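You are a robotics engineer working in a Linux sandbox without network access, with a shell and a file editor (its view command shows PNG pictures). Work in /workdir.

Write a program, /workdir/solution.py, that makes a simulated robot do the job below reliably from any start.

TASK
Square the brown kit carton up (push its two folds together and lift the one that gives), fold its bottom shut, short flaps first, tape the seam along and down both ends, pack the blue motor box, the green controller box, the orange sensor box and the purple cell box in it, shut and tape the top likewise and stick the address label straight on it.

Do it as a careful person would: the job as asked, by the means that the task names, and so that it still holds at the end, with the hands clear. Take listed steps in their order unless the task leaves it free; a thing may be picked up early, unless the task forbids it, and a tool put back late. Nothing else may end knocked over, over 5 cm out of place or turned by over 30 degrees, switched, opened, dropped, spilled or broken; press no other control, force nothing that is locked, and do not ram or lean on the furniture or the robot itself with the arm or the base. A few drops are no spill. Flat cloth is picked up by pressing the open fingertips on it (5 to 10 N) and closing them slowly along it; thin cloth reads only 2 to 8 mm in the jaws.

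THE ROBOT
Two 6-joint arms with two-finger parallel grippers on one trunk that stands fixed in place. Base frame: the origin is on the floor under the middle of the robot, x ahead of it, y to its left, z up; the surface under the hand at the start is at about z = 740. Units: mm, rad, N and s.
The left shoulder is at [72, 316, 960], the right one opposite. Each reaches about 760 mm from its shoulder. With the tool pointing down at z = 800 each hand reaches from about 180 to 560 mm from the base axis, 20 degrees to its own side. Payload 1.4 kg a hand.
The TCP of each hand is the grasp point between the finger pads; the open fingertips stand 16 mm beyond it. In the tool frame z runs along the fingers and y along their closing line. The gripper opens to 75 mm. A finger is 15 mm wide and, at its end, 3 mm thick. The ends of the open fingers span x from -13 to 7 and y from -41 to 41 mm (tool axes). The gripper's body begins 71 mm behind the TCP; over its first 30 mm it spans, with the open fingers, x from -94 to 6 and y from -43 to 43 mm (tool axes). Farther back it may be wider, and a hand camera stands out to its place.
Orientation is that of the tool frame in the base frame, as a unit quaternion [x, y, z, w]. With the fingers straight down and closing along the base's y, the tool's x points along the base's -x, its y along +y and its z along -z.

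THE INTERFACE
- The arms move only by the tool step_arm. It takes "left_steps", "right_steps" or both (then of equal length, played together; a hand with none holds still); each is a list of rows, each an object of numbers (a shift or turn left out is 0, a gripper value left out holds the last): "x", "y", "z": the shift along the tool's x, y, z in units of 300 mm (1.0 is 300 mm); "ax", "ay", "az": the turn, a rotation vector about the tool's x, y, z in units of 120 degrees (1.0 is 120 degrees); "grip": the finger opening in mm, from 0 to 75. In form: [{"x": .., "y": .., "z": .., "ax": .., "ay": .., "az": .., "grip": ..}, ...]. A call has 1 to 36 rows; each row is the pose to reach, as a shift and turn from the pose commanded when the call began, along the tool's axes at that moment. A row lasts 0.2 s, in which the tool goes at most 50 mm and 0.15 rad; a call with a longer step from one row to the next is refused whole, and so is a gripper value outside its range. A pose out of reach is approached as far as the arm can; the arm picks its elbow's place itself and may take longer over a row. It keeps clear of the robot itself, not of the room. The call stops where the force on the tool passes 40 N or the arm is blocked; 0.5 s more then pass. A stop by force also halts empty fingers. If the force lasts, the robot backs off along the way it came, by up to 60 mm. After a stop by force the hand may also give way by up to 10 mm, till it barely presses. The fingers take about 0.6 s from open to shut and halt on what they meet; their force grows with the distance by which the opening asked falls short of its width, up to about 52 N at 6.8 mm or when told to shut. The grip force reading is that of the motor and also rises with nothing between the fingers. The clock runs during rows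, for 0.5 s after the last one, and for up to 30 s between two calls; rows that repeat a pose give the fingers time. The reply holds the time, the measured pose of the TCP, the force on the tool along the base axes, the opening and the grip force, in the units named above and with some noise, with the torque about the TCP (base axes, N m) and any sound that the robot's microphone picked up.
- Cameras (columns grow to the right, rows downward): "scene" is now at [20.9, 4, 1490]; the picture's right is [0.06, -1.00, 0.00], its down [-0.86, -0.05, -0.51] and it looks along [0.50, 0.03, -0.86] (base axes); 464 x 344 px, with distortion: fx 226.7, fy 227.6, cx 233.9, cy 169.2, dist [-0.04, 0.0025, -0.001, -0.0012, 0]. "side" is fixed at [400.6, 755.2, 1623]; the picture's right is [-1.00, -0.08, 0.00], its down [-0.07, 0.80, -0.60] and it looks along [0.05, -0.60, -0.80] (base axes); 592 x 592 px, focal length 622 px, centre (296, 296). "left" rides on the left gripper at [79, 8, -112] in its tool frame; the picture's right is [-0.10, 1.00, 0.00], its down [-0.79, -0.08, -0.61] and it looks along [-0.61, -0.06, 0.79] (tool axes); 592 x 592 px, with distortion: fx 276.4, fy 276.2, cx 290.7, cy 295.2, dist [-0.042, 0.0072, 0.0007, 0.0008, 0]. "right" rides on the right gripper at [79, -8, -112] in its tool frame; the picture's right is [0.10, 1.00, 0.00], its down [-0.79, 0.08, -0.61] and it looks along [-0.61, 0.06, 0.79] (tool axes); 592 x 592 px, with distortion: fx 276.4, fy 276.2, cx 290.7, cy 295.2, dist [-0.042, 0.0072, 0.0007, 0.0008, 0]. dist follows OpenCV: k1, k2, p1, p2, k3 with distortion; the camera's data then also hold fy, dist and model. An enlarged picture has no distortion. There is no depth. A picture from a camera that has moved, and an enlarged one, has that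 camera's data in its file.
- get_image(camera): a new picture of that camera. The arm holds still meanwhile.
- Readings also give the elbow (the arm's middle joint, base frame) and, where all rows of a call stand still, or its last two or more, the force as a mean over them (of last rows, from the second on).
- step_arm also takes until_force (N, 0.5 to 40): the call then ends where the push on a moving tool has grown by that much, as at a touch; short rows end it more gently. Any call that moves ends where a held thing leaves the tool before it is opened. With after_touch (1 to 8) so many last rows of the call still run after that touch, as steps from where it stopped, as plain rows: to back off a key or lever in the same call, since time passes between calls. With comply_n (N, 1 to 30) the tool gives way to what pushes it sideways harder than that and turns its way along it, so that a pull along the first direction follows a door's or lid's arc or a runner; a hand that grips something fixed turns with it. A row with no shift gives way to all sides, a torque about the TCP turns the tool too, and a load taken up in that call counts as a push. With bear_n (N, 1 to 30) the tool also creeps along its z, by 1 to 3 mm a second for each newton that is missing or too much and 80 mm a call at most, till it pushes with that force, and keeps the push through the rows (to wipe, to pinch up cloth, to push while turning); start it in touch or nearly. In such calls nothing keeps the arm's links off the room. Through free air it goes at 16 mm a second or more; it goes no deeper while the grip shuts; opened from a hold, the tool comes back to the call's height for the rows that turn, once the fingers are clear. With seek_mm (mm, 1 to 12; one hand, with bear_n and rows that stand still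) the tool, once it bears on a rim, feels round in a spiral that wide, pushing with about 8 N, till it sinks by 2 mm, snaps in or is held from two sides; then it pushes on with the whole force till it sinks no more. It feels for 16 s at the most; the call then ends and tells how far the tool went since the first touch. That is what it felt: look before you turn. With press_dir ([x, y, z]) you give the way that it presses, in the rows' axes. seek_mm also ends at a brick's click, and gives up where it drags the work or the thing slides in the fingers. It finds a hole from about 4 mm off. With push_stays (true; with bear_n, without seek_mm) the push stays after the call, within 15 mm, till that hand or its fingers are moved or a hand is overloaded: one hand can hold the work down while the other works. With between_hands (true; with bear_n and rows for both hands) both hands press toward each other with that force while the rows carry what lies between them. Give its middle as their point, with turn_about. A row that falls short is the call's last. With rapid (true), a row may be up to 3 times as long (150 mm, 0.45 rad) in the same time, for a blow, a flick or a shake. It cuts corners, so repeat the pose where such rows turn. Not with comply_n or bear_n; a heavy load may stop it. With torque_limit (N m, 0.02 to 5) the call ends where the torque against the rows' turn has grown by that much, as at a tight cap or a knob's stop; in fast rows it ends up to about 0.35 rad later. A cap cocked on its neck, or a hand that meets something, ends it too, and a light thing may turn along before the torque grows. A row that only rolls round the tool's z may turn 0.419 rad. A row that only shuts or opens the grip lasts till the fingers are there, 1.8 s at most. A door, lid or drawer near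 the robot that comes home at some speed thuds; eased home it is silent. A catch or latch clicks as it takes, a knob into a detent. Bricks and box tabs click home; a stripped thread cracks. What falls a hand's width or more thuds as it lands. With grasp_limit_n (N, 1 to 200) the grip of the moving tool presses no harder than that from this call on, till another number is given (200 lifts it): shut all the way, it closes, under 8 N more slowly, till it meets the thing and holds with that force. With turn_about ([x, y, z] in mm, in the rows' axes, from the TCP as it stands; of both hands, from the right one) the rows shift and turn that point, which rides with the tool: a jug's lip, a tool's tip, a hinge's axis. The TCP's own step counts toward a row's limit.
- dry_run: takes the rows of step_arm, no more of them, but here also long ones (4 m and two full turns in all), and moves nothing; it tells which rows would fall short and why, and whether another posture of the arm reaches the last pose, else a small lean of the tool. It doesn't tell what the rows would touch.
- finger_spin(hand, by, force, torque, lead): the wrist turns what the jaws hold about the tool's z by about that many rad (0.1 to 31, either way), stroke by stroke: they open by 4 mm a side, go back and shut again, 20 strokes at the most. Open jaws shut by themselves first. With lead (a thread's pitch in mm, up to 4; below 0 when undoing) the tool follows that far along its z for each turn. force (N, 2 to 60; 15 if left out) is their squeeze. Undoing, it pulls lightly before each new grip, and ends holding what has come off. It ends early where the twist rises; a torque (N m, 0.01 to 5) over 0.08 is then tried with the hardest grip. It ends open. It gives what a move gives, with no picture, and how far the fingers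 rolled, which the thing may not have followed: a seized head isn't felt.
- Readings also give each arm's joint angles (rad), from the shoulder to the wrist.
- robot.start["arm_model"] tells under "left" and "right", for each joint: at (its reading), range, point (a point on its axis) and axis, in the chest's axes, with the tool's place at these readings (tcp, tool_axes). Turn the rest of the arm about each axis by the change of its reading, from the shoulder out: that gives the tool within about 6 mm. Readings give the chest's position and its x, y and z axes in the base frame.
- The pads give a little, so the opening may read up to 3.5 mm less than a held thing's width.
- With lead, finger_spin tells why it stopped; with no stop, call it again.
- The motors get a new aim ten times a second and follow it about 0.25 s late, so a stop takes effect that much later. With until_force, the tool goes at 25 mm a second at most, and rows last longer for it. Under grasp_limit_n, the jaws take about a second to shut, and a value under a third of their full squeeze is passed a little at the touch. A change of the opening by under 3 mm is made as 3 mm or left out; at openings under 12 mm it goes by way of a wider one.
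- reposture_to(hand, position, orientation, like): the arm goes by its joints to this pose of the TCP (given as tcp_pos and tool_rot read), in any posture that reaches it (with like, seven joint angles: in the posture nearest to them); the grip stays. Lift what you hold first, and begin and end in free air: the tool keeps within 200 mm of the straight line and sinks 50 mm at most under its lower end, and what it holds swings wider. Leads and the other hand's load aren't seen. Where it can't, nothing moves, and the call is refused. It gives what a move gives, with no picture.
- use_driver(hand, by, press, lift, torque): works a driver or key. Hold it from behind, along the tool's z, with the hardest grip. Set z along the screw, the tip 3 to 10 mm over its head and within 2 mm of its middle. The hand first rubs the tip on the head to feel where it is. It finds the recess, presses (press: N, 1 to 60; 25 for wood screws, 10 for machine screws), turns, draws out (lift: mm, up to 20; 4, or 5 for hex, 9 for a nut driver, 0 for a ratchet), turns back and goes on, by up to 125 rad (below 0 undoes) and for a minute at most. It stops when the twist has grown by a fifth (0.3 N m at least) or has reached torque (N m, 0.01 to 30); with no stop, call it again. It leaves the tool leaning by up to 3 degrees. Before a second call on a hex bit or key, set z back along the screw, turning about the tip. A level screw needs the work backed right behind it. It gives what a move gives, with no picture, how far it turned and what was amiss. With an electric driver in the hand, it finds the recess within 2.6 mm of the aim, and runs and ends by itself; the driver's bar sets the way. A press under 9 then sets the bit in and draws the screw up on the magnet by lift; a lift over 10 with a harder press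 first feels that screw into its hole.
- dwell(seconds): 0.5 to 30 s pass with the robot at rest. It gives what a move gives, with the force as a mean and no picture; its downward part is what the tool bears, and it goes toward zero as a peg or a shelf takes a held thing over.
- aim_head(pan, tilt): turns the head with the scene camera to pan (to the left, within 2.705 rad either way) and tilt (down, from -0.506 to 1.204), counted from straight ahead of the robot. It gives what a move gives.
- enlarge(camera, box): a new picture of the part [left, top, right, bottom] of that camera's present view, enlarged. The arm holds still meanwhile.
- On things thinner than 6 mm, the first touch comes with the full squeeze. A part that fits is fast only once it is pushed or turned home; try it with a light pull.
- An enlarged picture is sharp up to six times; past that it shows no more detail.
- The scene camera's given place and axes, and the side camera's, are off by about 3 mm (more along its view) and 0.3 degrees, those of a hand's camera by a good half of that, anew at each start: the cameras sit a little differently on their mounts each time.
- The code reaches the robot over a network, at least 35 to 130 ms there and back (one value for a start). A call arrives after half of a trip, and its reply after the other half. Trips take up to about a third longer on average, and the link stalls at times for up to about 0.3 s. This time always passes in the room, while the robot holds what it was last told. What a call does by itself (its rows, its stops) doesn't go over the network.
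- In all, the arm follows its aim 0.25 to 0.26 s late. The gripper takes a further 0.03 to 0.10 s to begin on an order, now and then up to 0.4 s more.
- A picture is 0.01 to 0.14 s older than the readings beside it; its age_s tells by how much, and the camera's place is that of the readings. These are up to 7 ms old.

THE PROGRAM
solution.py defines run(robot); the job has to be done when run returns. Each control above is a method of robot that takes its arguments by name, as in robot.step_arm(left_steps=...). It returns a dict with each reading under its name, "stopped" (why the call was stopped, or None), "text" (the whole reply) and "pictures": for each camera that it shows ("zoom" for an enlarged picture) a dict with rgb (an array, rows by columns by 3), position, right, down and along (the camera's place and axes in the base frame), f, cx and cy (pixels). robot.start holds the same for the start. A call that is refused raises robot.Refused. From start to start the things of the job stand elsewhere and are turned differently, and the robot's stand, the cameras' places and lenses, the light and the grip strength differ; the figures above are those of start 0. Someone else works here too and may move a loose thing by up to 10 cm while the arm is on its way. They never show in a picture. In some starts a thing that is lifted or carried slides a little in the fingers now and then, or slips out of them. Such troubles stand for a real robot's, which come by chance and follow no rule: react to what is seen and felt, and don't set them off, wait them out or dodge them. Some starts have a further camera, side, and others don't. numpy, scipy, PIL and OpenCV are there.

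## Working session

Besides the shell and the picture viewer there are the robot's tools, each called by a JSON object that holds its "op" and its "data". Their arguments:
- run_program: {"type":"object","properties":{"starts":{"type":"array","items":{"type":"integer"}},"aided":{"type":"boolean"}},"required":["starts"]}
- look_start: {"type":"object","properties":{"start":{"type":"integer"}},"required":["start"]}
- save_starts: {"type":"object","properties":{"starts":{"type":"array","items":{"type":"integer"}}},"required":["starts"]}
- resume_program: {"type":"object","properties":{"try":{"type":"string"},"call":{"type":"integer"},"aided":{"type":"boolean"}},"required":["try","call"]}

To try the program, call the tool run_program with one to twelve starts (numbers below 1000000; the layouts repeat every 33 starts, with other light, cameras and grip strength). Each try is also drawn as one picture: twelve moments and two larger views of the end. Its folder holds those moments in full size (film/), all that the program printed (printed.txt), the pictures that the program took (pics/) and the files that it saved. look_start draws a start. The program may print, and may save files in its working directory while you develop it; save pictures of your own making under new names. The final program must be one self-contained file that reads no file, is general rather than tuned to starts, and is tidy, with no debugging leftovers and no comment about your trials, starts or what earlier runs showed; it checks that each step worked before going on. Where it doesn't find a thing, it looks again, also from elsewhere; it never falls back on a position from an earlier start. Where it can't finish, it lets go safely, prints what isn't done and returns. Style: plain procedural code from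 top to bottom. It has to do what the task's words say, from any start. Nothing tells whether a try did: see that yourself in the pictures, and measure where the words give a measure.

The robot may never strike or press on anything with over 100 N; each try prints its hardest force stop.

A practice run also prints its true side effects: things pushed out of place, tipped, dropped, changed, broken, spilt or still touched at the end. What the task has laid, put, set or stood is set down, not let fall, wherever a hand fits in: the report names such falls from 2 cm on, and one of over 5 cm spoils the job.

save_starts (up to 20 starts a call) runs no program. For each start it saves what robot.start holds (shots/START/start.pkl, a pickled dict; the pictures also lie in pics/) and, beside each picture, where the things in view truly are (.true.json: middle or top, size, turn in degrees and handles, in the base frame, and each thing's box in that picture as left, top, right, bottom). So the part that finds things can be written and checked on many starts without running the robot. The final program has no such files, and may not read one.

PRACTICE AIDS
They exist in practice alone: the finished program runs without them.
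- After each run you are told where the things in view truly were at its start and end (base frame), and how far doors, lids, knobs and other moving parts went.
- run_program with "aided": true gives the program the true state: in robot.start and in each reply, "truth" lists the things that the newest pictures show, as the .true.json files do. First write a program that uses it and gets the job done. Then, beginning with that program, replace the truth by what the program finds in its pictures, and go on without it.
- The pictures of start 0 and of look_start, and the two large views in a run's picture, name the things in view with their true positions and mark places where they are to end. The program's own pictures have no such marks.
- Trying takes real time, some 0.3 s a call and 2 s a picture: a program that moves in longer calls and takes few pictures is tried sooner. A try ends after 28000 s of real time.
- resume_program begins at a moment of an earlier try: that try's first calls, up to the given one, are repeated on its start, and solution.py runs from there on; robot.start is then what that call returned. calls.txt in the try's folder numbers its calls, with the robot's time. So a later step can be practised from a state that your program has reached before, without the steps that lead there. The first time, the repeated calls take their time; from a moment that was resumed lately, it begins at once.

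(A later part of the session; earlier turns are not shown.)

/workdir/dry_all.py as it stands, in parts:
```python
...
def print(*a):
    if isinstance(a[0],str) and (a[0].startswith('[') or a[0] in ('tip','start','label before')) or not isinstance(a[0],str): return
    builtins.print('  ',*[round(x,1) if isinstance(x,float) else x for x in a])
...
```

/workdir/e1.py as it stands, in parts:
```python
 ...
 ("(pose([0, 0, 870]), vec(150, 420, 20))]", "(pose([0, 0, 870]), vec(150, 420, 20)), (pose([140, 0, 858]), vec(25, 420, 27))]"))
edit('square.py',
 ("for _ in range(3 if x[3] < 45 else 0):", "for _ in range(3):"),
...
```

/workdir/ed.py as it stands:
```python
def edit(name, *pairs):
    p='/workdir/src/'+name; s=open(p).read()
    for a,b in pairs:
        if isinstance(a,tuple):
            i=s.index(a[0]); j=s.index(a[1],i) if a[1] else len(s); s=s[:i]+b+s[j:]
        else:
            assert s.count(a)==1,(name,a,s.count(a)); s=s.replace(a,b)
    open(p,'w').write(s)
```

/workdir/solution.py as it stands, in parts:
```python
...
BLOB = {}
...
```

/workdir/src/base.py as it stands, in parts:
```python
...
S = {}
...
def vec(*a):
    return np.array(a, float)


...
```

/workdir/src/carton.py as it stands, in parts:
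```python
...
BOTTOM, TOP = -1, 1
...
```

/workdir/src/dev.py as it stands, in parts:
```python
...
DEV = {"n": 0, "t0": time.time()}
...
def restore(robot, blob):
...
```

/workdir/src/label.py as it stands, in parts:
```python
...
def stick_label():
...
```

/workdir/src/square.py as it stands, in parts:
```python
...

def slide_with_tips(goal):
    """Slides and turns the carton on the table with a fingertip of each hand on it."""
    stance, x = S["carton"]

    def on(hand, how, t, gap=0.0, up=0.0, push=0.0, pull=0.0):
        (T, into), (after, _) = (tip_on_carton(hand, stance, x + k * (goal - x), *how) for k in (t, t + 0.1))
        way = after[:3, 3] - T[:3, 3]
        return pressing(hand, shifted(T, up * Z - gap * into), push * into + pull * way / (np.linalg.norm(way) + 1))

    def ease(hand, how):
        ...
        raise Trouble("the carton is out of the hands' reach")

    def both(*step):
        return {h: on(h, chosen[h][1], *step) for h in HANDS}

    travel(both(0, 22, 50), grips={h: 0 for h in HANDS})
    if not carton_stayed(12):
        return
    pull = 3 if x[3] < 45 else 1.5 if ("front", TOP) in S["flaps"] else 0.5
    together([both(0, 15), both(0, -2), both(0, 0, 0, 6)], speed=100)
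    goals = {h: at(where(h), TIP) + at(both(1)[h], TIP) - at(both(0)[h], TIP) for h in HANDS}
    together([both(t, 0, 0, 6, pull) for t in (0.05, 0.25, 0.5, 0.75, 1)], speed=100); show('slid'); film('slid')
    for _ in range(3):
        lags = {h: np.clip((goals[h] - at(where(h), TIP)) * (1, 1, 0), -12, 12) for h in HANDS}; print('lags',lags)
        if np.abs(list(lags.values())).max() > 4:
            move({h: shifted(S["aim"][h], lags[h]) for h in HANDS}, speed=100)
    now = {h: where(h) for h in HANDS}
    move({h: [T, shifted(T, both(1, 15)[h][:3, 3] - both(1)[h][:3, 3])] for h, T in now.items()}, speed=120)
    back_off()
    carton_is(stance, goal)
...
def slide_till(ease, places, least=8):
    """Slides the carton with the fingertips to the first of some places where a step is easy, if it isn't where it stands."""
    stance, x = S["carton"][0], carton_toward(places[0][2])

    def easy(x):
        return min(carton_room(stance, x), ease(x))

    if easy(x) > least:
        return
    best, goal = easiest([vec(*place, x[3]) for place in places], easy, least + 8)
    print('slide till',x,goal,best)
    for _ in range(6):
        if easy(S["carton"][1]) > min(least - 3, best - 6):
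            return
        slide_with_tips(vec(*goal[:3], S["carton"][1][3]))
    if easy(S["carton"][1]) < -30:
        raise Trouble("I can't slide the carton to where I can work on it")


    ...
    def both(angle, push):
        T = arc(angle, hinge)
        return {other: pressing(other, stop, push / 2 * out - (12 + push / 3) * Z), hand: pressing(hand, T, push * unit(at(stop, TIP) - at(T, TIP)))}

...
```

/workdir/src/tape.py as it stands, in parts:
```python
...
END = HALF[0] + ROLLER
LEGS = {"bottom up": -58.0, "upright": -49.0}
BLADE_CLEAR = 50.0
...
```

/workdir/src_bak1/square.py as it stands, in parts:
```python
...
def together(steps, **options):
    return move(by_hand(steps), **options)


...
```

```bash
cd /workdir && cat src/label.py src/main.py
```

```text
# ---------------------------------------------------------------- the label

PINCH, FREE = -42.0, 98.0


def label_hold(slant, pitch):
    """The tool's pose in the label's frame, with one finger over and one under its near end."""
    return tip_pose(vec(PINCH, -0.4 * slant, 0), rot(Y, pitch) @ rot(Z, slant) @ tool_axes(X, Y))


def pinch_ease(how):
    ways = [S["places"]["label"] @ pose(d) @ label_hold(*how) for d in ((0, 0, 0), (-30, 0, 0), (-40, 0, 90))]
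    return min(ease_of({"right": ways}, 30, ["label"]), 12 + room("right", ways[:1], 30))


def label_place(x):
    """Where the label belongs: on the top's right half, along the seam."""
    o, _, w = mouth("upright", x)
    return pose(o - 27 * w + CARD / 2 * Z, rot(Z, x[2]))


def laying(x, slant, angle, up=0.0):
    """The tool's pose while the label slopes down at an angle from the fingers to the place of its far end."""
    return label_place(x) @ pose(rot(Y, angle) @ vec(-FREE, 0, 0) + (FREE, 0, up)) @ label_hold(slant, 30)


def on_label(hand, x, along, up, push=0.0):
    """A hand's fingertips on the label's middle line; the right ones lie across it."""
    P = label_place(x)
    R = leaning(-P[:3, 1], 0, 30) if hand == "right" else from_side("left", heading(-62)[0], 30, 0)
    return pressing(hand, tip_pose(at(P, (along, 0, up)), R, EDGE), -push * Z, EDGE)


def laying_ease(x, slant):
    right = [laying(x, slant, 45, 35), laying(x, slant, 4), shifted(laying(x, slant, 4, 40), -70 * heading(x[2])[0]), on_label("right", x, 52, 40)]
    pressed = {"left": [on_label("left", x, 25, 0, 7)], "right": [on_label("right", x, along, 0, 8) for along in (-52, 52)]}
    return ease_of({"right": right, "left": [on_label("left", x, 25, 50)]}, 10, pressed=pressed)


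def label_seen(T):
    """The label's pose near a pose as the head's camera shows it, and the share of it that is white."""
    pic = picture("scene", at(T, CORNERS * (110, 100, 20)))
    _, strength, light = colours(pic)
    free = ~pic["hidden"] | (light > np.percentile(light, 90))
    white = np.clip((0.07 - strength) / 0.03, -1, 1) * np.clip(light / np.percentile(light, 97) * 3 - 1, 0, 1) - 0.4
    seen, paper = match(pic, [T], [(CORNERS * LABEL, white * free)])
    note('label',(pic,T)); print(f"[{DEV['n']}] label seen",table_numbers(inv(T)@seen),share_of(white, paper)+0.4)
    return seen, share_of(white, paper) + 0.4


def take_label(how):
    """Pinches the label's near end and peels it off the feeder; tells whether the feeder is empty then."""
    L = S["places"]["label"]

    def hold(back, up=0.0):
        return L @ pose([-back, 0, up]) @ label_hold(*how)

    def on_feeder():
        return see_label(picture("scene", at(L, CORNERS * (150, 150, 40))), round_about(L, 170))

    travel({**PARK, "right": hold(40, 40)}, grips={"right": 30})
    seen = on_feeder(); print('label before', seen is not None and table_numbers(inv(L)@seen))
    if seen is None or gap(seen, L)[0] > 10:
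        if gap(find("label", round_about(L, 250)), L)[0] > 10:
            return False
        travel({"right": hold(40, 40)})
    move({"right": hold(30)}, speed=100)
    settle({"right": hold(30)}, 1.0)
    move({"right": shifted(S["aim"]["right"], 30 * L[:3, 0])}, speed=80)
    settle({"right": hold(0)})
    move({}, grips={"right": 0}, grasp_limit_n=20); show('pinched', ['right'])
    move({"right": hold(20, 10)}, speed=50)
    move({"right": hold(40, 90)}, speed=70)
    travel({"right": laying(S["carton"][1], how[0], 45, 35)}, hold=1)
    return on_feeder() is None


def lay_label(slant):
    """Sets the label's far end down, lowers the rest after it, lets go of it and presses it on all along."""
    if not carton_stayed(5):
        travel({"right": laying(carton_toward(35), slant, 45, 35)})
    x = S["carton"][1]
    move({"right": laying(x, slant, 45, 8)}, speed=70)
    settle({"right": laying(x, slant, 45, 8)})
    lag = S["aim"]["right"][:3, 3] - laying(x, slant, 45, 8)[:3, 3]
    move({"right": [shifted(laying(x, slant, angle), lag) for angle in (43, 35, 25, 15, 8, 4)]}, speed=60); show('laid',['right'])
    travel({"left": on_label("left", x, 25, 50)}, grips={"left": 0})
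    move({"left": [on_label("left", x, 25, 8), on_label("left", x, 25, 0, 6)]}, speed=70)
    move({}, grips={"right": 8})
    T, u = S["aim"]["right"], heading(x[2])[0]
    move({"right": [shifted(T, -32 * u), shifted(T, 40 * Z - 70 * u)]}, speed=50); film('laid',label_place(x)[:3,3],300)
    back_off(["left"])
    travel({"left": PARK["left"], "right": on_label("right", x, 52, 40)}, grips={"right": 40})
    move({"right": [on_label("right", x, along, *dab) for along in np.linspace(52, -52, 9) for dab in ((12, 0), (0, 0), (0, 8), (0, 8), (0, 0), (12, 0))]}, speed=120)
    back_off(["right"])


def stick_label():
    holds = [(slant, pitch) for pitch in (25, 33, 41, 49) for slant in (15, 30, 0)]
    places = [(a, b, yaw) for yaw in (32, 42, 52, 62) for a in (420, 400, 440) for b in (20, -10, 50, -40, -70)]
    for attempt in range(5):
        if attempt:
            find("label", round_about(S["places"]["label"], 250))
        score, how = easiest(holds, pinch_ease, 6); print('pinch',how,score)
        if score < -30:
            raise Trouble("the label is out of reach")
        slide_till(lambda x: laying_ease(x, how[0]), places); mark('faced')
        if not take_label(how):
            continue
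        lay_label(how[0])
        find_carton()
        P = label_place(S["carton"][1])
        seen, share = label_seen(P)
        if share > 0.5 and (gap(seen, P)[0] > 25 or gap(seen, P)[1] > 0.15):
            raise Trouble("the label doesn't lie straight on the top")
        if share > 0.5:
            return
    raise Trouble("I can't get the label onto the carton")


# ---------------------------------------------------------------- the job

def get_ready():
    survey(calibrate()); mark('surveyed')
    bring_gun(gun_rest)
    find_carton()


def put_gun_back():
    find("label", round_about(S["places"]["label"], 250))
    bring_gun(gun_home)


def let_go():
    """Sets down what a hand holds where it took it, and takes the hands out of the way."""
    for hand in ("right", "left"):
        try:
            back_off([hand])
            if hand in S["held"]:
                T = S["taken at"][hand]
                travel({hand: shifted(T, 60 * Z)})
                move({hand: T}, speed=70)
                del S["held"][hand], S["load"][hand]
                move({}, grips={hand: 75})
                move({hand: shifted(T, 60 * Z)})
            travel({hand: PARK[hand]})
        except (Trouble, S["robot"].Refused) as trouble:
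            print(f"The {hand} hand stays where it is: {trouble}.")


STEPS = (("find the things and make room", get_ready),
         ("square the carton up", square_up),
         ("stand it bottom up", lambda: tip_over("bottom up")),
         ("fold and tape its bottom", lambda: shut(BOTTOM)),
         ("stand it upright", lambda: tip_over("upright")),
         ("pack the four boxes", pack),
         ("fold and tape its top", lambda: shut(TOP)),
         ("put the tape gun back", put_gun_back),
         ("stick the label on", stick_label))


def run(robot):
    begin(robot)
    for k, (_, step) in enumerate(STEPS):
        try:
            step(); mark(f'step{k}')
        except Exception as trouble:
            print(f"I have to stop: {trouble}. Not done: {'; '.join(words for words, _ in STEPS[k:])}."); trace()
            return let_go()
    print("The carton is packed, taped and labelled.")
```

```bash
cd /workdir && cp -r src src_bak7 && sed -i 's/LEGS = {"bottom up": -58.0, "upright": -49.0}/LEGS = {"bottom up": -58.0, "upright": -46.0}/' src/tape.py && grep -n "^LEGS" src/tape.py && grep -n -E "slide till|^tips|lags|MARK|mark" runs/107_start352/out.txt | cut -c1-260 | tail -40
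```

```text
130:LEGS = {"bottom up": -58.0, "upright": -46.0}
115:== mark step3 call 187 t 287.5
128:== mark on_end call 201 t 311.6
141:== mark upright call 215 t 339.9
142:== mark step4 call 215 t 339.9
163:== mark blue call 249 t 397.1
176:== mark green call 271 t 429.8
189:== mark orange call 291 t 461.8
202:== mark purple call 312 t 494.4
204:== mark step5 call 314 t 500.9
218:== mark short1 call 335 t 538.1
239:== mark long1 call 361 t 582.4
271:== mark step6 call 406 t 655.0
279:== mark step7 call 420 t 672.1
281:slide till [435.  -22.6 -22.5  88.2] [420.   20.   32.   88.2] 24.15363310950578
282:tips upright [435.  -22.6 -22.5  88.2] [420.   20.   32.   88.2] {'left': (np.float64(25.0), (0, 0, -40)), 'right': (np.float64(25.0), (0, 0, -40))}
287:lags {'left': array([-3. , -1.9,  0. ]), 'right': array([ 2.1, -0.1,  0. ])}
288:lags {'left': array([-3. , -1.9,  0. ]), 'right': array([ 2.1, -0.1,  0. ])}
289:lags {'left': array([-3. , -1.9,  0. ]), 'right': array([ 2.1, -0.1,  0. ])}
291:tips upright [479.8  48.8  24.4  87.8] [420.   20.   32.   87.8] {'left': (np.float64(25.0), (0, 0, -40)), 'right': (np.float64(25.0), (0, 0, -40))}
296:lags {'left': array([ 0.6, -1.8,  0. ]), 'right': array([12. ,  5.7,  0. ])}
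297:lags {'left': array([ 1. , -0.8,  0. ]), 'right': array([1. , 0.6, 0. ])}
298:lags {'left': array([ 1. , -0.8,  0. ]), 'right': array([1. , 0.6, 0. ])}
300:tips upright [479.5  48.8  24.7  87.6] [420.   20.   32.   87.6] {'left': (np.float64(25.0), (0, 0, -40)), 'right': (np.float64(25.0), (0, 0, -40))}
305:lags {'left': array([ 1.1, -1.2,  0. ]), 'right': array([12. ,  5.8,  0. ])}
306:lags {'left': array([ 0.1, -0.4,  0. ]), 'right': array([1.8, 0.9, 0. ])}
307:lags {'left': array([ 0.1, -0.4,  0. ]), 'right': array([1.8, 0.9, 0. ])}
309:tips upright [479.6  48.9  25.   87.3] [420.   20.   32.   87.3] {'left': (np.float64(25.0), (0, 0, -40)), 'right': (np.float64(25.0), (0, 0, -40))}
314:lags {'left': array([ 0.6, -1.6,  0. ]), 'right': array([12. ,  5.2,  0. ])}
315:lags {'left': array([ 1.5, -0.4,  0. ]), 'right': array([1.2, 0.6, 0. ])}
316:lags {'left': array([ 1.5, -0.4,  0. ]), 'right': array([1.2, 0.6, 0. ])}
318:tips upright [479.1  49.2  25.2  87. ] [420.  20.  32.  87.] {'left': (np.float64(25.0), (0, 0, -40)), 'right': (np.float64(25.0), (0, 0, -40))}
323:lags {'left': array([ 1. , -1.3,  0. ]), 'right': array([12. ,  5.3,  0. ])}
324:lags {'left': array([2.2, 0.2, 0. ]), 'right': array([1.3, 0.6, 0. ])}
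325:lags {'left': array([2.2, 0.2, 0. ]), 'right': array([1.3, 0.6, 0. ])}
327:tips upright [478.5  49.6  25.3  86.7] [420.   20.   32.   86.7] {'left': (np.float64(25.0), (0, 0, -40)), 'right': (np.float64(25.0), (0, 0, -40))}
332:lags {'left': array([ 1.6, -1.4,  0. ]), 'right': array([12. ,  5.5,  0. ])}
333:lags {'left': array([ 2.1, -0.8,  0. ]), 'right': array([2.4, 0.2, 0. ])}
334:lags {'left': array([ 2.1, -0.8,  0. ]), 'right': array([2.4, 0.2, 0. ])}
336:== mark faced call 485 t 760.4
344:== mark step8 call 520 t 829.2
```

```bash
cd /workdir && cat src/turn.py | cut -c1-200
```

```text
# ---------------------------------------------------------------- turning the carton over

HEEL = vec(-10, 0, 16)


def squeeze_pose(point, inward, dip):
    """Both fingertips on an end wall, their line dip off the upright; the fingers stay nearly level, as they slide otherwise."""
    slant = max(math.radians(64), math.acos(min(1.0, 0.22 / math.sin(math.radians(np.clip(dip, 5, 90))))))
    ahead = np.cross(Z, inward) * -np.sign(inward[1])
    d = math.cos(math.radians(dip)) * ahead - math.sin(math.radians(dip)) * Z
    return tip_pose(point, tool_axes(math.cos(slant) * d + math.sin(slant) * inward, -inward), HEEL)


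def bearing(p):
    """The way from between the shoulders to a place, in degrees; both arms reach alike across it."""
    return math.degrees(math.atan2(p[1], p[0] - 60))


TURNS = {"lying": ("bottom up", -90, 90), "bottom up": ("on end", 0, -90), "on end": ("upright", 0, -90)}
SQUEEZE = 14.0


def plan_turn(stance, x, goal, facing, spot):
    """A quarter turn between the hands, which take the carton at a spot so far ahead of and above its middle, turn it to face
    a way, tip it over and set it down at goal. Gives how easy that is, the hands' poses along it, and the carton's numbers after it."""
    then, yaw, angle = TURNS[stance]
    skew = (x[2] - yaw - facing + 90) % 180 - 90
    level = pose(carton_pose(stance, x)[:3, 3], rot(Z, facing + skew))
    corners = np.vstack([at(inv(level) @ T, CORNERS * half) for T, half in tube(stance, x).values()])
    half, after = HALF[int(yaw == 0)], vec(*goal, facing + yaw, 90)

    def hold(hand, dip, t, straight=1.0, gap=0.0, push=0.0, up=0.0):
        R = rot(Z, facing + skew * (1 - straight)) @ rot(Y, angle * t)
        middle = vec(*(x[:2] + (t + straight) / 2 * (goal - x[:2])), TABLE + up - (corners @ R[2]).min())
        middle -= np.sign(angle) * t * up * heading(facing)[0]
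        own = np.interp(straight, (0, 1), (np.clip(facing + skew, *sorted((bearing(x) / 2 - 4, bearing(x) / 2 + 4))), facing))
        inward, front = -SIDE[hand] * R[:, 1], -SIDE[hand] * rot(Z, own) @ Y
        shear = spot[1] / math.tan(math.radians(x[3])) if push == 0 and t == 0 and stance == "lying" else 0
        point = middle + R @ vec(spot[0], -shear, spot[1]) - (half + gap + 20 * np.linalg.norm(inward - front)) * inward
        return pressing(hand, squeeze_pose(point, front, dip), push * inward + 0.03 * up * Z, HEEL)

    def dip_at(hand, t):
        for dip in range(120, 83, -6) if (angle < 0) == (t == 0) else range(15, 52, 6):
            if all(reach_margin(hand, [hold(hand, dip, t, *how)]) > least
                   for least, *how in ((0.04, t, 35, 0, 15), (0.04, 1, 0, 0, 25), (-0.025, 1, 0, SQUEEZE, -6 * t), (-0.025, 1, 0, SQUEEZE, 25))):
                return dip

    ends = {h: (dip_at(h, 0), dip_at(h, 1)) for h in HANDS}
    if None in ends["left"] + ends["right"]:
        return -1000, None, None
    sweep = np.sign(angle) * min(80, *(abs(b - a) for a, b in ends.values()))

    def both(t, straight=1.0, **how):
        return {h: hold(h, (sum(ends[h]) - sweep) / 2 + sweep * t, t, straight, **how) for h in HANDS}

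    keys = [both(0, 0, gap=20), both(0), both(1), both(1, gap=20)]
    free = min(12, carton_room(then, after) - 5, *(room(h, [k[h] for k in keys], 40, ["carton"]) for h in HANDS))
    return free + min(0.3 * abs(sweep), 2 * (abs(sweep) - 64)), both, after


def turning(both):
    """The hands' poses for a quarter turn, in its parts: beside the carton, taking it up, tipping it, setting it down, letting go."""
    return ([both(0, 0, gap=35, up=15), both(0, 0, gap=18)],
            [both(0, 0), both(0, 0, push=0.6 * SQUEEZE), both(0, 0.5, push=0.6 * SQUEEZE), both(0, push=SQUEEZE), both(0, push=SQUEEZE, up=25)],
            [both(t, push=SQUEEZE, up=25) for t in np.linspace(0, 1, 7)[1:]],
            [both(1, push=SQUEEZE * 0.7, up=-6)],
            [both(1), both(1, gap=35, up=15)])


def best_turn(stance, x):
    spots = {"lying": [(-32, 10), (-32, 30)], "bottom up": [(30, 33)], "on end": [(31, 28), (31, 10)]}[stance]
    plans = []
    for dx, dy, share, spot in itertools.product((0, -20, 25, 50), (0, -25, 25), (0.3, 0.8), spots):
        goal = vec(420 + dx, dy)
        score, both, after = plan_turn(stance, x, goal, share * bearing(goal), spot)
        if both:
            plans.append((score - 0.04 * math.hypot(dx, dy), both, after))
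    for score, both, after in sorted(plans, key=lambda plan: -plan[0]):
        parts = turning(both)
        if min(reach_margin(h, poses) for h, poses in by_hand(sum(parts, [])).items()) > -0.04:
            return score, parts, after
    return -1000, None, None


def quarter_turn():
    """Tips the carton over between the hands to its next stance; where that isn't easy, slides it to the middle instead."""
    stance, x = S["carton"]
    score, parts, after = best_turn(stance, x)
    print('turn',stance,x,after,score)
    yaw = TURNS[stance][1] + 180 * round((x[2] - TURNS[stance][1]) / 180)
    middle = easiest([vec(a, b, yaw, x[3]) for a in (450, 430) for b in (0, -20, 20)], lambda x: carton_room(stance, x), 25)[1]
    if parts is None or (score < 15 and np.abs(middle - x).max() > 30):
        return slide_with_tips(middle)
    beside, up, over, down, off = parts
    travel(beside[0], grips={h: 40 for h in HANDS})
    if not carton_stayed(9):
        return
    move(beside[1], speed=120)
    settle(beside[1], 2.5)
    together(up, speed=80); show('lifted'); film('li')
    together(over, speed=120); show('turned'); film('tu')
    together(down, speed=60); show('down'); film('do')
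    together(off, speed=100)
    carton_is(TURNS[stance][0], after)
    find_carton([stance])


def tip_over(stance):
    for _ in range(9):
        if S["carton"][0] == stance:
            return
        quarter_turn()
        mark(S["carton"][0].replace(' ','_'))
    raise Trouble("I can't turn the carton over")


def long_flaps_stand():
    return S["flaps"].get(("front", BOTTOM if S["carton"][0] == "bottom up" else TOP), 0) < 30


def slide(goal):
    """Pinches a standing long flap near one end and slides the carton over the table with it."""
    stance, x = S["carton"]

    def hold(side, end, lean, t):
        o, u, w = mouth(stance, x + t * (goal - x))
        return pose(o + side * (SHORT + CARD) / 2 * w + end * 60 * u + 54 * Z, rot(w, end * lean) @ tool_axes(-Z, end * u))

    def ease(choice):
        hand, *how = choice
        ways = [hold(*how, t) for t in np.linspace(0, 1, 5)]
        return min(40, ease_of({hand: ways + [shifted(T, 55 * Z) for T in ways[::4]]}, 50)) - abs(how[2] - 40) / 4

    score, (hand, *how) = easiest(itertools.product(HANDS, (-1, 1), (-1, 1), (40, 48, 20)), ease, 40)
    print('slide',x,goal,hand,how,score)
    if score < -20:
        if np.abs(goal - x).max() < 15:
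            raise Trouble("the carton is out of the hands' reach")
        return slide((x + goal) / 2)
    first, last = hold(*how, 0), hold(*how, 1)
    travel({**PARK, hand: shifted(first, 55 * Z)}, grips={hand: 50})
    if not carton_stayed(10):
        return
    move({hand: first}, speed=120)
    settle({hand: first}, 3)
    move({}, grips={hand: 0}, grasp_limit_n=25); show('pinched',[hand])
    if width(hand) > 1:
        move({hand: [hold(*how, t) for t in np.linspace(0, 1, 7)[1:]]}, speed=110, turn=0.6)
        settle({hand: last}, 3); show('slid',[hand])
        carton_is(stance, goal)
    move({}, grips={hand: 40})
    move({hand: shifted(S["aim"][hand], 55 * Z)})
    find_carton()


def bring_carton(ease, xs, yaws):
    """Slides the standing carton to the nearest place where a step is easy, if it isn't where it stands."""
    stance, x = S["carton"][0], carton_toward(yaws[0])

    def easy(x):
        free = carton_room(stance, x) - 5
        return free - 30 if free < -5 else min(free, ease(x))

    places = sorted((vec(*p, x[3]) for p in itertools.product(xs, range(-80, 121, 20), yaws)),
                    key=lambda p: np.linalg.norm((p - x)[:2]) + 3 * abs(p[0] - xs[0]) + 5 * abs(p[2] - yaws[0]))
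    if min(yaws) - 3 < x[2] < max(yaws) + 3 and easy(x) > 6:
        return
    best, goal = easiest(places, easy, 11)
    print('bring',x,goal,best)
    for _ in range(8):
        x = S["carton"][1]
        if np.abs((x - goal) * (1, 1, 2, 0)).max() < 25 and easy(x) > min(best - 5, 3):
            return
        (slide if long_flaps_stand() else slide_with_tips)(goal)
    if easy(S["carton"][1]) < -30:
        raise Trouble("I can't slide the carton to where I can work on it")
```

```bash
cd /workdir && for d in runs/107_start*; do echo $d; awk '/mark step7/{f=1} f' $d/out.txt | grep -E "^tips|carton|label seen|faced" | cut -c1-130 | head -8; done 2>&1 | head -90
```

```text
runs/107_start342
tips upright [426.8  13.2 -22.7  87.1] [420.   20.   32.   87.1] {'left': (np.float64(25.0), (0, 0, -40)), 'right': (np.float64(25
[419] slid carton ([375.0, 85.0, 792.0], 20.0, 90) bbf=90.0 btf=90.3 bw=92.6 fbf=90.0 ftf=90.2 ltf=96.4 rbf=89.7 rtf=90.0 rw=87.4
== mark faced call 427 t 664.0
[446] laid carton ([354.0, 75.0, 792.0], 29.0, 90) bbf=90.0 btf=90.3 bw=92.6 ftf=90.2 ltf=96.3 lw=87.4 rbf=89.7 rtf=90.0 rw=87.4
[457] label seen [-5.  -0.5 -0.7] 0.9398877494951453
The carton is packed, taped and labelled.
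runs/107_start343
tips upright [429.7  11.6 -23.   87.4] [420.   20.   32.   87.4] {'left': (np.float64(25.0), (0, 0, -40)), 'right': (np.float64(25
[440] slid carton ([395.0, 88.0, 792.0], 21.0, 90) bbf=90.0 btf=90.3 bw=92.6 fbf=90.0 ftf=90.0 lbf=89.7 ltf=94.0 lw=87.4 rtf=90.0
== mark faced call 448 t 726.8
[469] laid carton ([380.0, 84.0, 792.0], 29.0, 90) bbf=90.0 btf=90.3 bw=92.6 ftf=90.0 ltf=93.9 lw=87.4 rbf=89.7 rtf=90.0 rw=87.4
[480] label seen [-4.5  3.  -1.5] 0.9598387295479615
The carton is packed, taped and labelled.
runs/107_start344
tips upright [426.8  12.  -23.7  87.4] [420.   20.   32.   87.4] {'left': (np.float64(25.0), (0, 0, -40)), 'right': (np.float64(25
[429] slid carton ([388.0, 90.0, 792.0], 24.0, 90) bbf=90.0 btf=90.3 bw=92.6 fbf=90.0 ftf=90.3 lbf=89.7 ltf=92.7 rbf=89.7 rtf=90.0
== mark faced call 434 t 661.1
[454] laid carton None bbf=90.0 btf=90.3 bw=92.6 fbf=90.0 ftf=90.2 ltf=92.6 lw=87.4 rbf=89.7 rtf=90.0 rw=87.4
[465] label seen [ 0.5  1.8 -1.5] 0.9602757141770089
The carton is packed, taped and labelled.
runs/107_start345
tips upright [427.3  11.5 -23.5  87.3] [420.   20.   32.   87.3] {'left': (np.float64(25.0), (0, 0, -40)), 'right': (np.float64(25
[431] slid carton ([381.0, 83.0, 792.0], 22.0, 90) bbf=90.0 btf=90.3 bw=92.6 fbf=90.0 ftf=90.4 lbf=89.7 ltf=93.5 rtf=90.8 rw=87.4
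== mark faced call 439 t 679.2
[459] laid carton ([371.0, 77.0, 792.0], 29.0, 90) bbf=90.0 btf=90.3 bw=92.6 fbf=90.0 ftf=90.4 ltf=93.5 lw=87.4 rtf=90.5 rw=87.4
[470] label seen [-4.5  2.  -1.1] 0.9379389417319559
The carton is packed, taped and labelled.
runs/107_start346
tips upright [429.8  -6.9 -22.8  88.5] [420.   20.   32.   88.5] {'left': (np.float64(25.0), (0, 0, -40)), 'right': (np.float64(25
[486] slid carton ([417.0, 103.0, 792.0], 24.0, 90) bbf=90.0 btf=90.3 bw=92.5 fbf=90.0 ftf=90.4 lbf=89.7 ltf=94.4 lw=87.5 rtf=90.8
== mark faced call 491 t 753.7
[513] laid carton ([417.0, 103.0, 792.0], 24.0, 90) bbf=90.0 btf=90.3 bw=92.5 fbf=90.0 ftf=90.4 ltf=94.4 lw=87.5 rtf=90.6 rw=87.5
[524] label seen [-0.8 -2.8 -0.7] 0.9692469902713637
The carton is packed, taped and labelled.
runs/107_start347
tips upright [428.6  -8.4 -23.6  87.1] [420.   20.   32.   87.1] {'left': (np.float64(25.0), (0, 0, -40)), 'right': (np.float64(25
[433] slid carton ([402.0, 95.0, 792.0], 21.0, 90) bbf=90.0 btf=90.3 bw=92.6 fbf=90.1 ftf=90.2 lbf=89.7 ltf=95.3 lw=87.4 rtf=90.0
== mark faced call 441 t 665.4
[461] laid carton ([395.0, 94.0, 792.0], 28.0, 90) bbf=90.0 btf=90.3 bw=92.6 ftf=90.2 ltf=95.2 lw=87.4 rbf=89.7 rtf=90.0 rw=87.4
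[472] label seen [-2.8  1.7 -0.8] 0.9429052667384594
The carton is packed, taped and labelled.
runs/107_start348
tips upright [426.9 -30.8 -22.7  88.5] [420.  -40.   32.   88.5] {'left': (np.float64(25.0), (0, 0, -40)), 'right': (np.float64(25
[466] slid carton ([400.0, 36.0, 792.0], 23.0, 90) bbf=90.0 btf=90.3 bw=92.6 fbf=90.0 ftf=90.4 lbf=89.7 ltf=95.5 lw=87.4 rtf=91.2
== mark faced call 474 t 727.8
[496] laid carton ([394.0, 35.0, 792.0], 28.0, 90) bbf=90.0 btf=90.3 bw=92.6 ftf=90.4 ltf=95.5 lw=87.4 rbf=89.7 rtf=90.9 rw=87.4
[507] label seen [-4.   2.2 -0.8] 0.9558099564171739
The carton is packed, taped and labelled.
runs/107_start349
tips upright [431.5  -9.6 -24.   88.2] [420.   20.   32.   88.2] {'left': (np.float64(25.0), (0, 0, -40)), 'right': (np.float64(25
[425] slid carton ([389.0, 91.0, 792.0], 24.0, 90) bbf=90.0 btf=90.3 bw=92.6 fbf=90.0 ftf=90.2 lbf=89.7 ltf=94.4 lw=87.4 rtf=90.0
== mark faced call 433 t 680.1
[456] laid carton ([388.0, 89.0, 792.0], 28.0, 90) bbf=90.0 btf=90.3 bw=92.6 ftf=90.2 ltf=94.3 lw=87.4 rbf=89.7 rtf=90.0 rw=87.4
[467] label seen [-7.8 -2.  -1.1] 0.9375927146084337
The carton is packed, taped and labelled.
runs/107_start350
tips upright [425.    9.  -23.3  87.3] [420.   20.   32.   87.3] {'left': (np.float64(25.0), (0, 0, -40)), 'right': (np.float64(25
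[441] slid carton ([380.0, 82.0, 792.0], 22.0, 90) bbf=90.0 btf=90.3 bw=92.6 fbf=90.0 ftf=90.2 lbf=89.7 ltf=96.4 rtf=90.0 rw=87.4
== mark faced call 449 t 693.8
[471] laid carton ([369.0, 73.0, 792.0], 29.0, 90) bbf=90.0 btf=90.3 bw=92.6 fbf=90.0 ftf=90.2 ltf=96.3 lw=87.4 rtf=90.0 rw=87.4
[482] label seen [ 0.  -1.7 -1.5] 0.9621415855056598
The carton is packed, taped and labelled.
runs/107_start351
tips upright [429.3  -9.3 -22.9  87. ] [420.  20.  32.  87.] {'left': (np.float64(25.0), (0, 0, -40)), 'right': (np.float64(25.0),
[506] slid carton ([422.0, 103.0, 792.0], 22.0, 90) bbf=90.0 btf=90.3 bw=92.6 fbf=90.0 ftf=89.7 lbf=89.7 ltf=96.8 lw=87.4 rtf=90.0
== mark faced call 514 t 822.0
[534] laid carton ([409.0, 102.0, 792.0], 29.0, 90) bbf=90.0 btf=90.3 bw=92.6 fbf=90.0 ftf=89.7 ltf=96.8 lw=87.4 rtf=90.0 rw=87.4
[545] label seen [ 6.   1.8 -1.5] 0.897491741026353
The carton is packed, taped and labelled.
runs/107_start352
tips upright [435.  -22.6 -22.5  88.2] [420.   20.   32.   88.2] {'left': (np.float64(25.0), (0, 0, -40)), 'right': (np.float64(25
[425] slid carton ([443.0, 119.0, 792.0], 24.0, 90) bbf=90.0 btf=90.3 bw=92.6 fbf=90.0 ftf=89.7 lbf=89.7 ltf=98.4 lw=87.4 rtf=90.0
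tips upright [479.8  48.8  24.4  87.8] [420.   20.   32.   87.8] {'left': (np.float64(25.0), (0, 0, -40)), 'right': (np.float64(25
[435] slid carton ([443.0, 119.0, 792.0], 24.0, 90) bbf=90.0 btf=90.3 bw=92.6 fbf=90.0 ftf=89.7 lbf=89.7 ltf=98.4 lw=87.4
tips upright [479.5  48.8  24.7  87.6] [420.   20.   32.   87.6] {'left': (np.float64(25.0), (0, 0, -40)), 'right': (np.float64(25
[446] slid carton ([443.0, 119.0, 792.0], 25.0, 90) bbf=90.0 btf=90.3 bw=92.6 fbf=90.0 ftf=89.7 lbf=89.7 ltf=98.4 lw=87.4
tips upright [479.6  48.9  25.   87.3] [420.   20.   32.   87.3] {'left': (np.float64(25.0), (0, 0, -40)), 'right': (np.float64(25
[457] slid carton ([442.0, 120.0, 792.0], 25.0, 90) bbf=90.0 btf=90.3 bw=92.6 fbf=90.0 ftf=89.7 lbf=89.7 ltf=98.4 lw=87.4
runs/107_start353
tips upright [427.3  11.9 -22.3  87.3] [420.  -10.   32.   87.3] {'left': (np.float64(25.0), (0, 0, -40)), 'right': (np.float64(25
[444] slid carton ([385.0, 51.0, 792.0], 24.0, 90) bbf=90.0 btf=90.3 bw=92.5 fbf=90.0 ftf=89.6 lbf=89.7 ltf=92.9 rbf=89.7 rtf=90.0
== mark faced call 452 t 689.0
[474] laid carton ([372.0, 50.0, 792.0], 28.0, 90) bbf=90.0 btf=90.3 bw=92.5 ftf=89.5 ltf=92.9 lw=87.5 rbf=89.7 rtf=90.0 rw=87.5
[485] label seen [-0.3  0.  -1.5] 0.9344008539377757
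The carton is packed, taped and labelled.
```

```bash
cd /workdir && cat > e_sq.py <<'EOF'
from ed import edit
edit('square.py',
 ('''def slide_with_tips(goal):
    """Slides and turns the carton on the table with a fingertip of each hand on it."""''',
  '''def slide_with_tips(goal, push=6.0):
    """Slides and turns the carton on the table with a fingertip of each hand pressed on it."""'''),
 ('''    pull = 3 if x[3] < 45 else 1.5 if ("front", TOP) in S["flaps"] else 0.5
    together([both(0, 15), both(0, -2), both(0, 0, 0, 6)], speed=100)''',
  '''    pull = push * (0.5 if x[3] < 45 else 0.25 if ("front", TOP) in S["flaps"] else 0.08)
    together([both(0, 15), both(0, -2), both(0, 0, 0, push)], speed=100)'''),
 ('together([both(t, 0, 0, 6, pull) for t', 'together([both(t, 0, 0, push, pull) for t'),
 ('''    for _ in range(6):
        if easy(S["carton"][1]) > min(least - 3, best - 6):
            return
        slide_with_tips(vec(*goal[:3], S["carton"][1][3]))''',
  '''    for push in (6, 6, 6, 6, 6, 6) if stance == "lying" else (6, 10, 10, 12, 12, 12):
        if easy(S["carton"][1]) > min(least - 3, best - 6):
            return
        slide_with_tips(vec(*goal[:3], S["carton"][1][3]), push)'''))
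EOF
PYTHONPATH=. python3 e_sq.py && grep -n "slide_till" src/*.py && cat exp/full.py && ls exp | tr '\n' ' ' && cat mk.py
```

```text
src/label.py:109:        slide_till(lambda x: laying_ease(x, how[0]), places); mark('faced')
src/square.py:78:def slide_till(ease, places, least=8):
src/square.py:200:        slide_till(squaring_ease, sorted(places, key=lambda p: abs(p[0] - 445) + abs(p[1] + middle - 10) + 3 * abs(p[2] + 90)), least)
def run(robot):
    begin(robot); DEV['film']=True
    work()
c1.py c2.py common.py common_old.py e1.py e2.py e2b.py e3.py e4.py e5.py e6.py e7.py e8.py e9.py f1.py fl1.py fl2.py fric.py full.py g1.py g2.py g3.py g4.py h1.py p1.py q1.py q2.py q3.py q4.py r1.py r2.py r3.py r4.py r5.py r6.py s1.py s2.py seal.py t1.py t2.py t3.py t4.py t5.py t6.py turn_dbg.py u1.py u2.py u3.py u4.py v1.py w1.py w2.py w3.py w4.py w5.py x1.py x2.py x3.py x4.py x5.py y1.py y2.py z1.py z2.py #!/usr/bin/env python3
"""mk.py exp.py [try mark]: builds solution.py from src parts + an experiment; with a mark, embeds the saved state as BLOB."""
import sys, glob, base64, zlib, pickle, os
parts = [p for p in open('/workdir/src/ORDER').read().split()]
txt = ''.join(open('/workdir/src/' + p).read() for p in parts)
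txt += open('/workdir/src/dev.py').read() + '\n' + open('/workdir/exp/common.py').read()
blobs = {}
for run, name in zip(sys.argv[2::2], sys.argv[3::2]):
    d = glob.glob(f'/workdir/runs/{run}*')[0]
    raw = open(glob.glob(d + f'/**/mark_{name}.pkl', recursive=True)[0], 'rb').read()
    print('resume', os.path.basename(d), 'call', pickle.loads(raw)[0])
    blobs[int(d.split('start')[-1].split('_')[0])] = base64.b64encode(zlib.compress(raw))
txt += f'\nBLOB = {blobs!r}\n'
txt += '\n' + open(sys.argv[1]).read()
compile(txt, 'solution.py', 'exec')
open('/workdir/solution.py', 'w').write(txt)
```

```bash
cd /workdir && cat exp/common.py | cut -c1-220; ls -t exp | head -5; cat exp/$(ls -t exp | head -1)
```

```text
def tipsnap(name,h,half=50,cy=262):
    from PIL import Image
    r=call('enlarge',camera=h,box=[290-half,cy-half,290+half,cy+half])
    Image.fromarray(np.asarray(r['pictures']['zoom']['rgb'],np.uint8)).save(f"s{DEV['n']:04d}_{name}{h[0]}.png")
def look_from(hand,eye,target,tiltdeg=25):
    best=None
    for roll in range(0,360,10):
        R=tool_axes(target-eye,rot(Z,roll)@X+0.3*Z*math.sin(math.radians(roll)))@rot(Y,tiltdeg); T=pose(eye-R@vec(79,0,-112),R)
        m=min(motor_joints(hand,T)[1],0.4); low=at(T,[[0,41,16],[0,-41,16],[-94,0,-90]])[:,2].min()
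        sc=m+min(low-830,0)*0.01
        if best is None or sc>best[0]: best=(sc,T)
    return best
def savepic(name,p):
    from PIL import Image
    Image.fromarray(np.asarray(p['rgb'],np.uint8)).save(f"s{DEV['n']:04d}_{name}.png"); pickle.dump(p,open(f"p{DEV['n']:04d}_{name}.pkl",'wb'))
OFF=vec(4.5,4.5,0)
def gun_truth():
    g=truth('red tape gun'); return pose(vec(*g['centre'])+OFF,rot(Z,g['yaw']))@pose([141.5,-50.5,0])
def grasp(b,x=-200,flip=False):
    b=math.radians(b); return pose([x,33.5,-4],tool_axes(vec(math.sin(b),0,-math.cos(b)),X if flip else -X))
def gun_at(p,s,psi):
    a=math.radians(psi); x=-(math.cos(a)*Z+math.sin(a)*s); z=np.cross(Z,s); return pose(p,np.column_stack([x,np.cross(z,x),z]))
def gunlines():
    def box(c,h):
        pts=CORNERS*h+c; return [pts[[i,j]] for i in range(8) for j in range(i) if np.abs(CORNERS[i]-CORNERS[j]).sum()==2]
    def cyl(c,r,h):
        a=np.linspace(0,2*np.pi,40); return [np.column_stack([c[0]+r*np.cos(a),c[1]+r*np.sin(a),np.full(40,z)]) for z in (-h,h)]
    return box(vec(-234.5,33.5,0),vec(64.5,10,16.5))+cyl((0,0),12,25)+cyl((-107,58.5),54.5,25)+[np.array([[-12,26,-25],[-12,26,25.]])]
def overlay(name,p,lines):
    im=cv2.resize(np.ascontiguousarray(p['rgb'],np.uint8),None,fx=1.5,fy=1.5,interpolation=cv2.INTER_CUBIC)
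    for l in lines: cv2.polylines(im,[np.int32((project(p,p['C'],l)*1.5+0.25)*8)],False,(0,255,0),1,cv2.LINE_AA,3)
    cv2.imwrite(f"s{DEV['n']:04d}_{name}.png",im[...,::-1]); pickle.dump(p,open(f"p{DEV['n']:04d}_{name}.pkl",'wb'))
def gunpic(name,G,cam='scene',pts=None):
    p=picture(cam,at(G,CORNERS*(175,85,30)+(-143,50,0)) if pts is None else pts); overlay(name,p,[at(G,l) for l in gunlines()]); return p
def grip(h,g,hold=0,**o): return move({},grips={h:g},hold=hold,**o)
def gun_now(): return where('right')@inv(S['g2'])
def gun_aim(G,F=0*Z): return pressing('right',G@S['g2'],F,inv(S['g2'])[:3,3])
def gshow(tag,o,s):
    G=gun_now(); A=S['aim']['right']@inv(S['g2']); B=np.column_stack([s,np.cross(Z,s),Z])
    psi=lambda G: math.degrees(math.atan2(-G[:3,0]@s,-G[2,0]))
    t=truth('red tape gun')
    print(f"[{DEV['n']}] {tag} roller {(G[:3,3]-o)@B} psi {psi(G):.1f} roll {math.degrees(math.asin(G[2,2])):.1f} aim-at {(A[:3,3]-G[:3,3])@B} F {force('right')@B} w {width('right')}",S['reply']['stopped'] or '',[l for l
def views(name,c,span=260,cams=('side','scene')):
    for cam in cams: snap(name+cam[:2],cam,c,span)
s2.py
s1.py
r1.py
seal.py
fric.py
def run(robot):
    restore(robot, BLOB); DEV['film']=True
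    stance, x = S["carton"]
    o, u, w = mouth(stance, x)
    carton_is(stance, x - vec(*(17 * w[:2]), 0, 0))
    taken, first = lift_gun(shifted(gun_on(o, u, w, -END - 30, -20, 3), -60 * w))
    whole = tape_seam(taken, first); print('WHOLE', whole)
    move({"left": [where("left"), shifted(where("left"), 65 * Z)]}, speed=120)
    travel({"left": PARK["left"]})
    return_gun(hold_now(taken, first)[0])
    find_carton(folds=[folded(LONG_FLAPS, BOTTOM, 50)])
    print(S["flaps"]); snap('first', 'scene', o, 420)
    shut(BOTTOM)
    snap('second', 'scene', o, 420)
```

```bash
cd /workdir && cat > exp/k1.py <<'EOF'
def run(robot):
    restore(robot, BLOB); DEV['film']=True
    stick_label()
    print('done')
EOF
./mk.py exp/k1.py 107_start352 step7
```

```text
resume 107_start352 call 420
```

{"op": "resume_program", "data": {"try": "107_start352", "call": 420, "aided": true}}

```text
start 352: the program ran to its end; ended at 771 s after 57 calls; force stops 1, the hardest at 40 N; side effects: none; picture: runs/108_start352/film.png
truly, at the start (base frame, mm): blue motor box middle [462.0, 490.0, 762.0], turned -17.0 degrees; brown kit carton inside top [444.0, 156.0, 818.0], turned -87.0 degrees; green controller box middle [555.0, 453.0, 759.0], turned -24.0 degrees; orange sensor box middle [425.0, 389.0, 760.0], turned -26.0 degrees; purple cell box middle [519.0, 353.0, 759.0], turned -15.0 degrees; address label middle [581.0, -411.0, 815.0], turned -81.0 degrees; brown kit carton back bottom flap middle [409.0, 3.0, 751.0], turned to 0.0 degrees (shut 90.0, open 0.0); brown kit carton front bottom flap middle [400.0, 153.0, 742.0], turned to 0.0 degrees (shut 90.0, open 0.0); brown kit carton back wall middle [498.0, 9.0, 751.0], turned to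 178.0 degrees (shut 90.0, open 0.0); brown kit carton left bottom flap middle [402.0, 188.0, 748.0], turned to 0.0 degrees (shut 90.0, open 0.0); brown kit carton left wall middle [487.0, 193.0, 748.0], turned to 2.0 degrees (shut 90.0, open 0.0); brown kit carton back top flap middle [587.0, 14.0, 751.0], turned to 0.0 degrees (shut 90.0, open 0.0); red tape gun middle [528.0, -198.0, 769.0], turned 10.0 degrees; brown kit carton front top flap middle [578.0, 163.0, 742.0], turned to 0.0 degrees (shut 90.0, open 0.0); brown kit carton left top flap middle [572.0, 198.0, 748.0], turned to 0.0 degrees (shut 90.0, open 0.0); order board middle [489.0, 419.0, 744.0], turned -20.0 degrees
truly, at the end (base frame, mm): brown kit carton middle [423.0, 113.0, 792.0], turned 29.0 degrees; blue motor box middle [490.0, 112.0, 761.0], turned 118.0 degrees; brown kit carton inside top [460.0, 46.0, 748.0], turned 29.0 degrees; green controller box middle [410.0, 72.0, 758.0], turned 119.0 degrees; orange sensor box middle [509.0, 50.0, 759.0], turned 119.0 degrees; purple cell box middle [448.0, 13.0, 758.0], turned 119.0 degrees; address label middle [472.0, 24.0, 845.0], turned -60.0 degrees; order board middle [489.0, 419.0, 744.0], turned -20.0 degrees
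truly, parts that move: brown kit carton back bottom flap turns from 90 (shut) to 0 (open) degrees: 0 at the start, 0 to 90.5 on the way, 90 at the end; brown kit carton front bottom flap turns from 90 (shut) to 0 (open) degrees: 0 at the start, 0 to 90.7 on the way, 90 at the end; brown kit carton back wall turns from 90 (shut) to 0 (open) degrees: 178 at the start, 45.8 to 178 on the way, 92.6 at the end; brown kit carton left bottom flap turns from 90 (shut) to 0 (open) degrees: 0 at the start, 0 to 159.5 on the way, 89.7 at the end; brown kit carton left wall turns from 90 (shut) to 0 (open) degrees: 2 at the start, 2 to 134.2 on the way, 87.4 at the end; brown kit carton back top flap turns from 90 (shut) to 0 (open) degrees: 0 at the start, -2.1 to 90.4 on the way, 90.3 at the end; brown kit carton front top flap turns from 90 (shut) to 0 (open) degrees: 0 at the start, -0.1 to 90.5 on the way, 89.7 at the end; brown kit carton left top flap turns from 90 (shut) to 0 (open) degrees: 0 at the start, 0 to 162.4 on the way, 98.3 at the end
```

```bash
cd /workdir && grep -E "^tips|carton|label seen|faced|lags|STOP|stop" runs/108_start352/out.txt | cut -c1-170 | head -40; grep -n -i "stopp" runs/108_start352/calls.txt | cut -c1-200 | tail
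```

```text
tips upright [435.  -22.6 -22.5  88.2] [420.   20.   32.   88.2] {'left': (np.float64(25.0), (0, 0, -40)), 'right': (np.float64(25.0), (0, 0, -40))}
[427] slid carton ([444.0, 121.0, 792.0], 26.0, 90) bbf=90.0 btf=90.3 bw=92.6 fbf=90.0 ftf=89.7 lbf=89.7 ltf=98.4 lw=87.4 rtf=90.0
lags {'left': array([-4.4, -2.6,  0. ]), 'right': array([3.4, 0.5, 0. ])}
lags {'left': array([4.5, 1.5, 0. ]), 'right': array([-3.9, -4.3, -0. ])}
lags {'left': array([4.2, 1. , 0. ]), 'right': array([ 0.5, -2.1,  0. ])}
tips upright [482.1  51.7  26.   87.8] [420.   20.   32.   87.8] {'left': (np.float64(25.0), (0, 0, -40)), 'right': (np.float64(25.0), (0, 0, -40))}
[440] slid carton ([426.0, 114.0, 792.0], 25.0, 90) bbf=90.0 btf=90.3 bw=92.6 fbf=90.0 ftf=89.7 lbf=89.7 ltf=98.4 lw=87.4 rtf=90.0
lags {'left': array([ 4.6, -1.7,  0. ]), 'right': array([12. ,  8.4,  0. ])}
lags {'left': array([ 4.2, -1.4,  0. ]), 'right': array([8.2, 2.8, 0. ])}
lags {'left': array([ 0.7, -0. ,  0. ]), 'right': array([-0.6,  0.5,  0. ])}
== mark faced call 447 t 705.3
[466] laid carton ([423.0, 113.0, 792.0], 29.0, 90) bbf=90.0 btf=90.3 bw=92.6 fbf=90.0 ftf=89.7 ltf=98.4 lw=87.4 rtf=90.0 rw=87.4
[477] label seen [-3.5  2.2  0. ] 0.9183444374100935
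```

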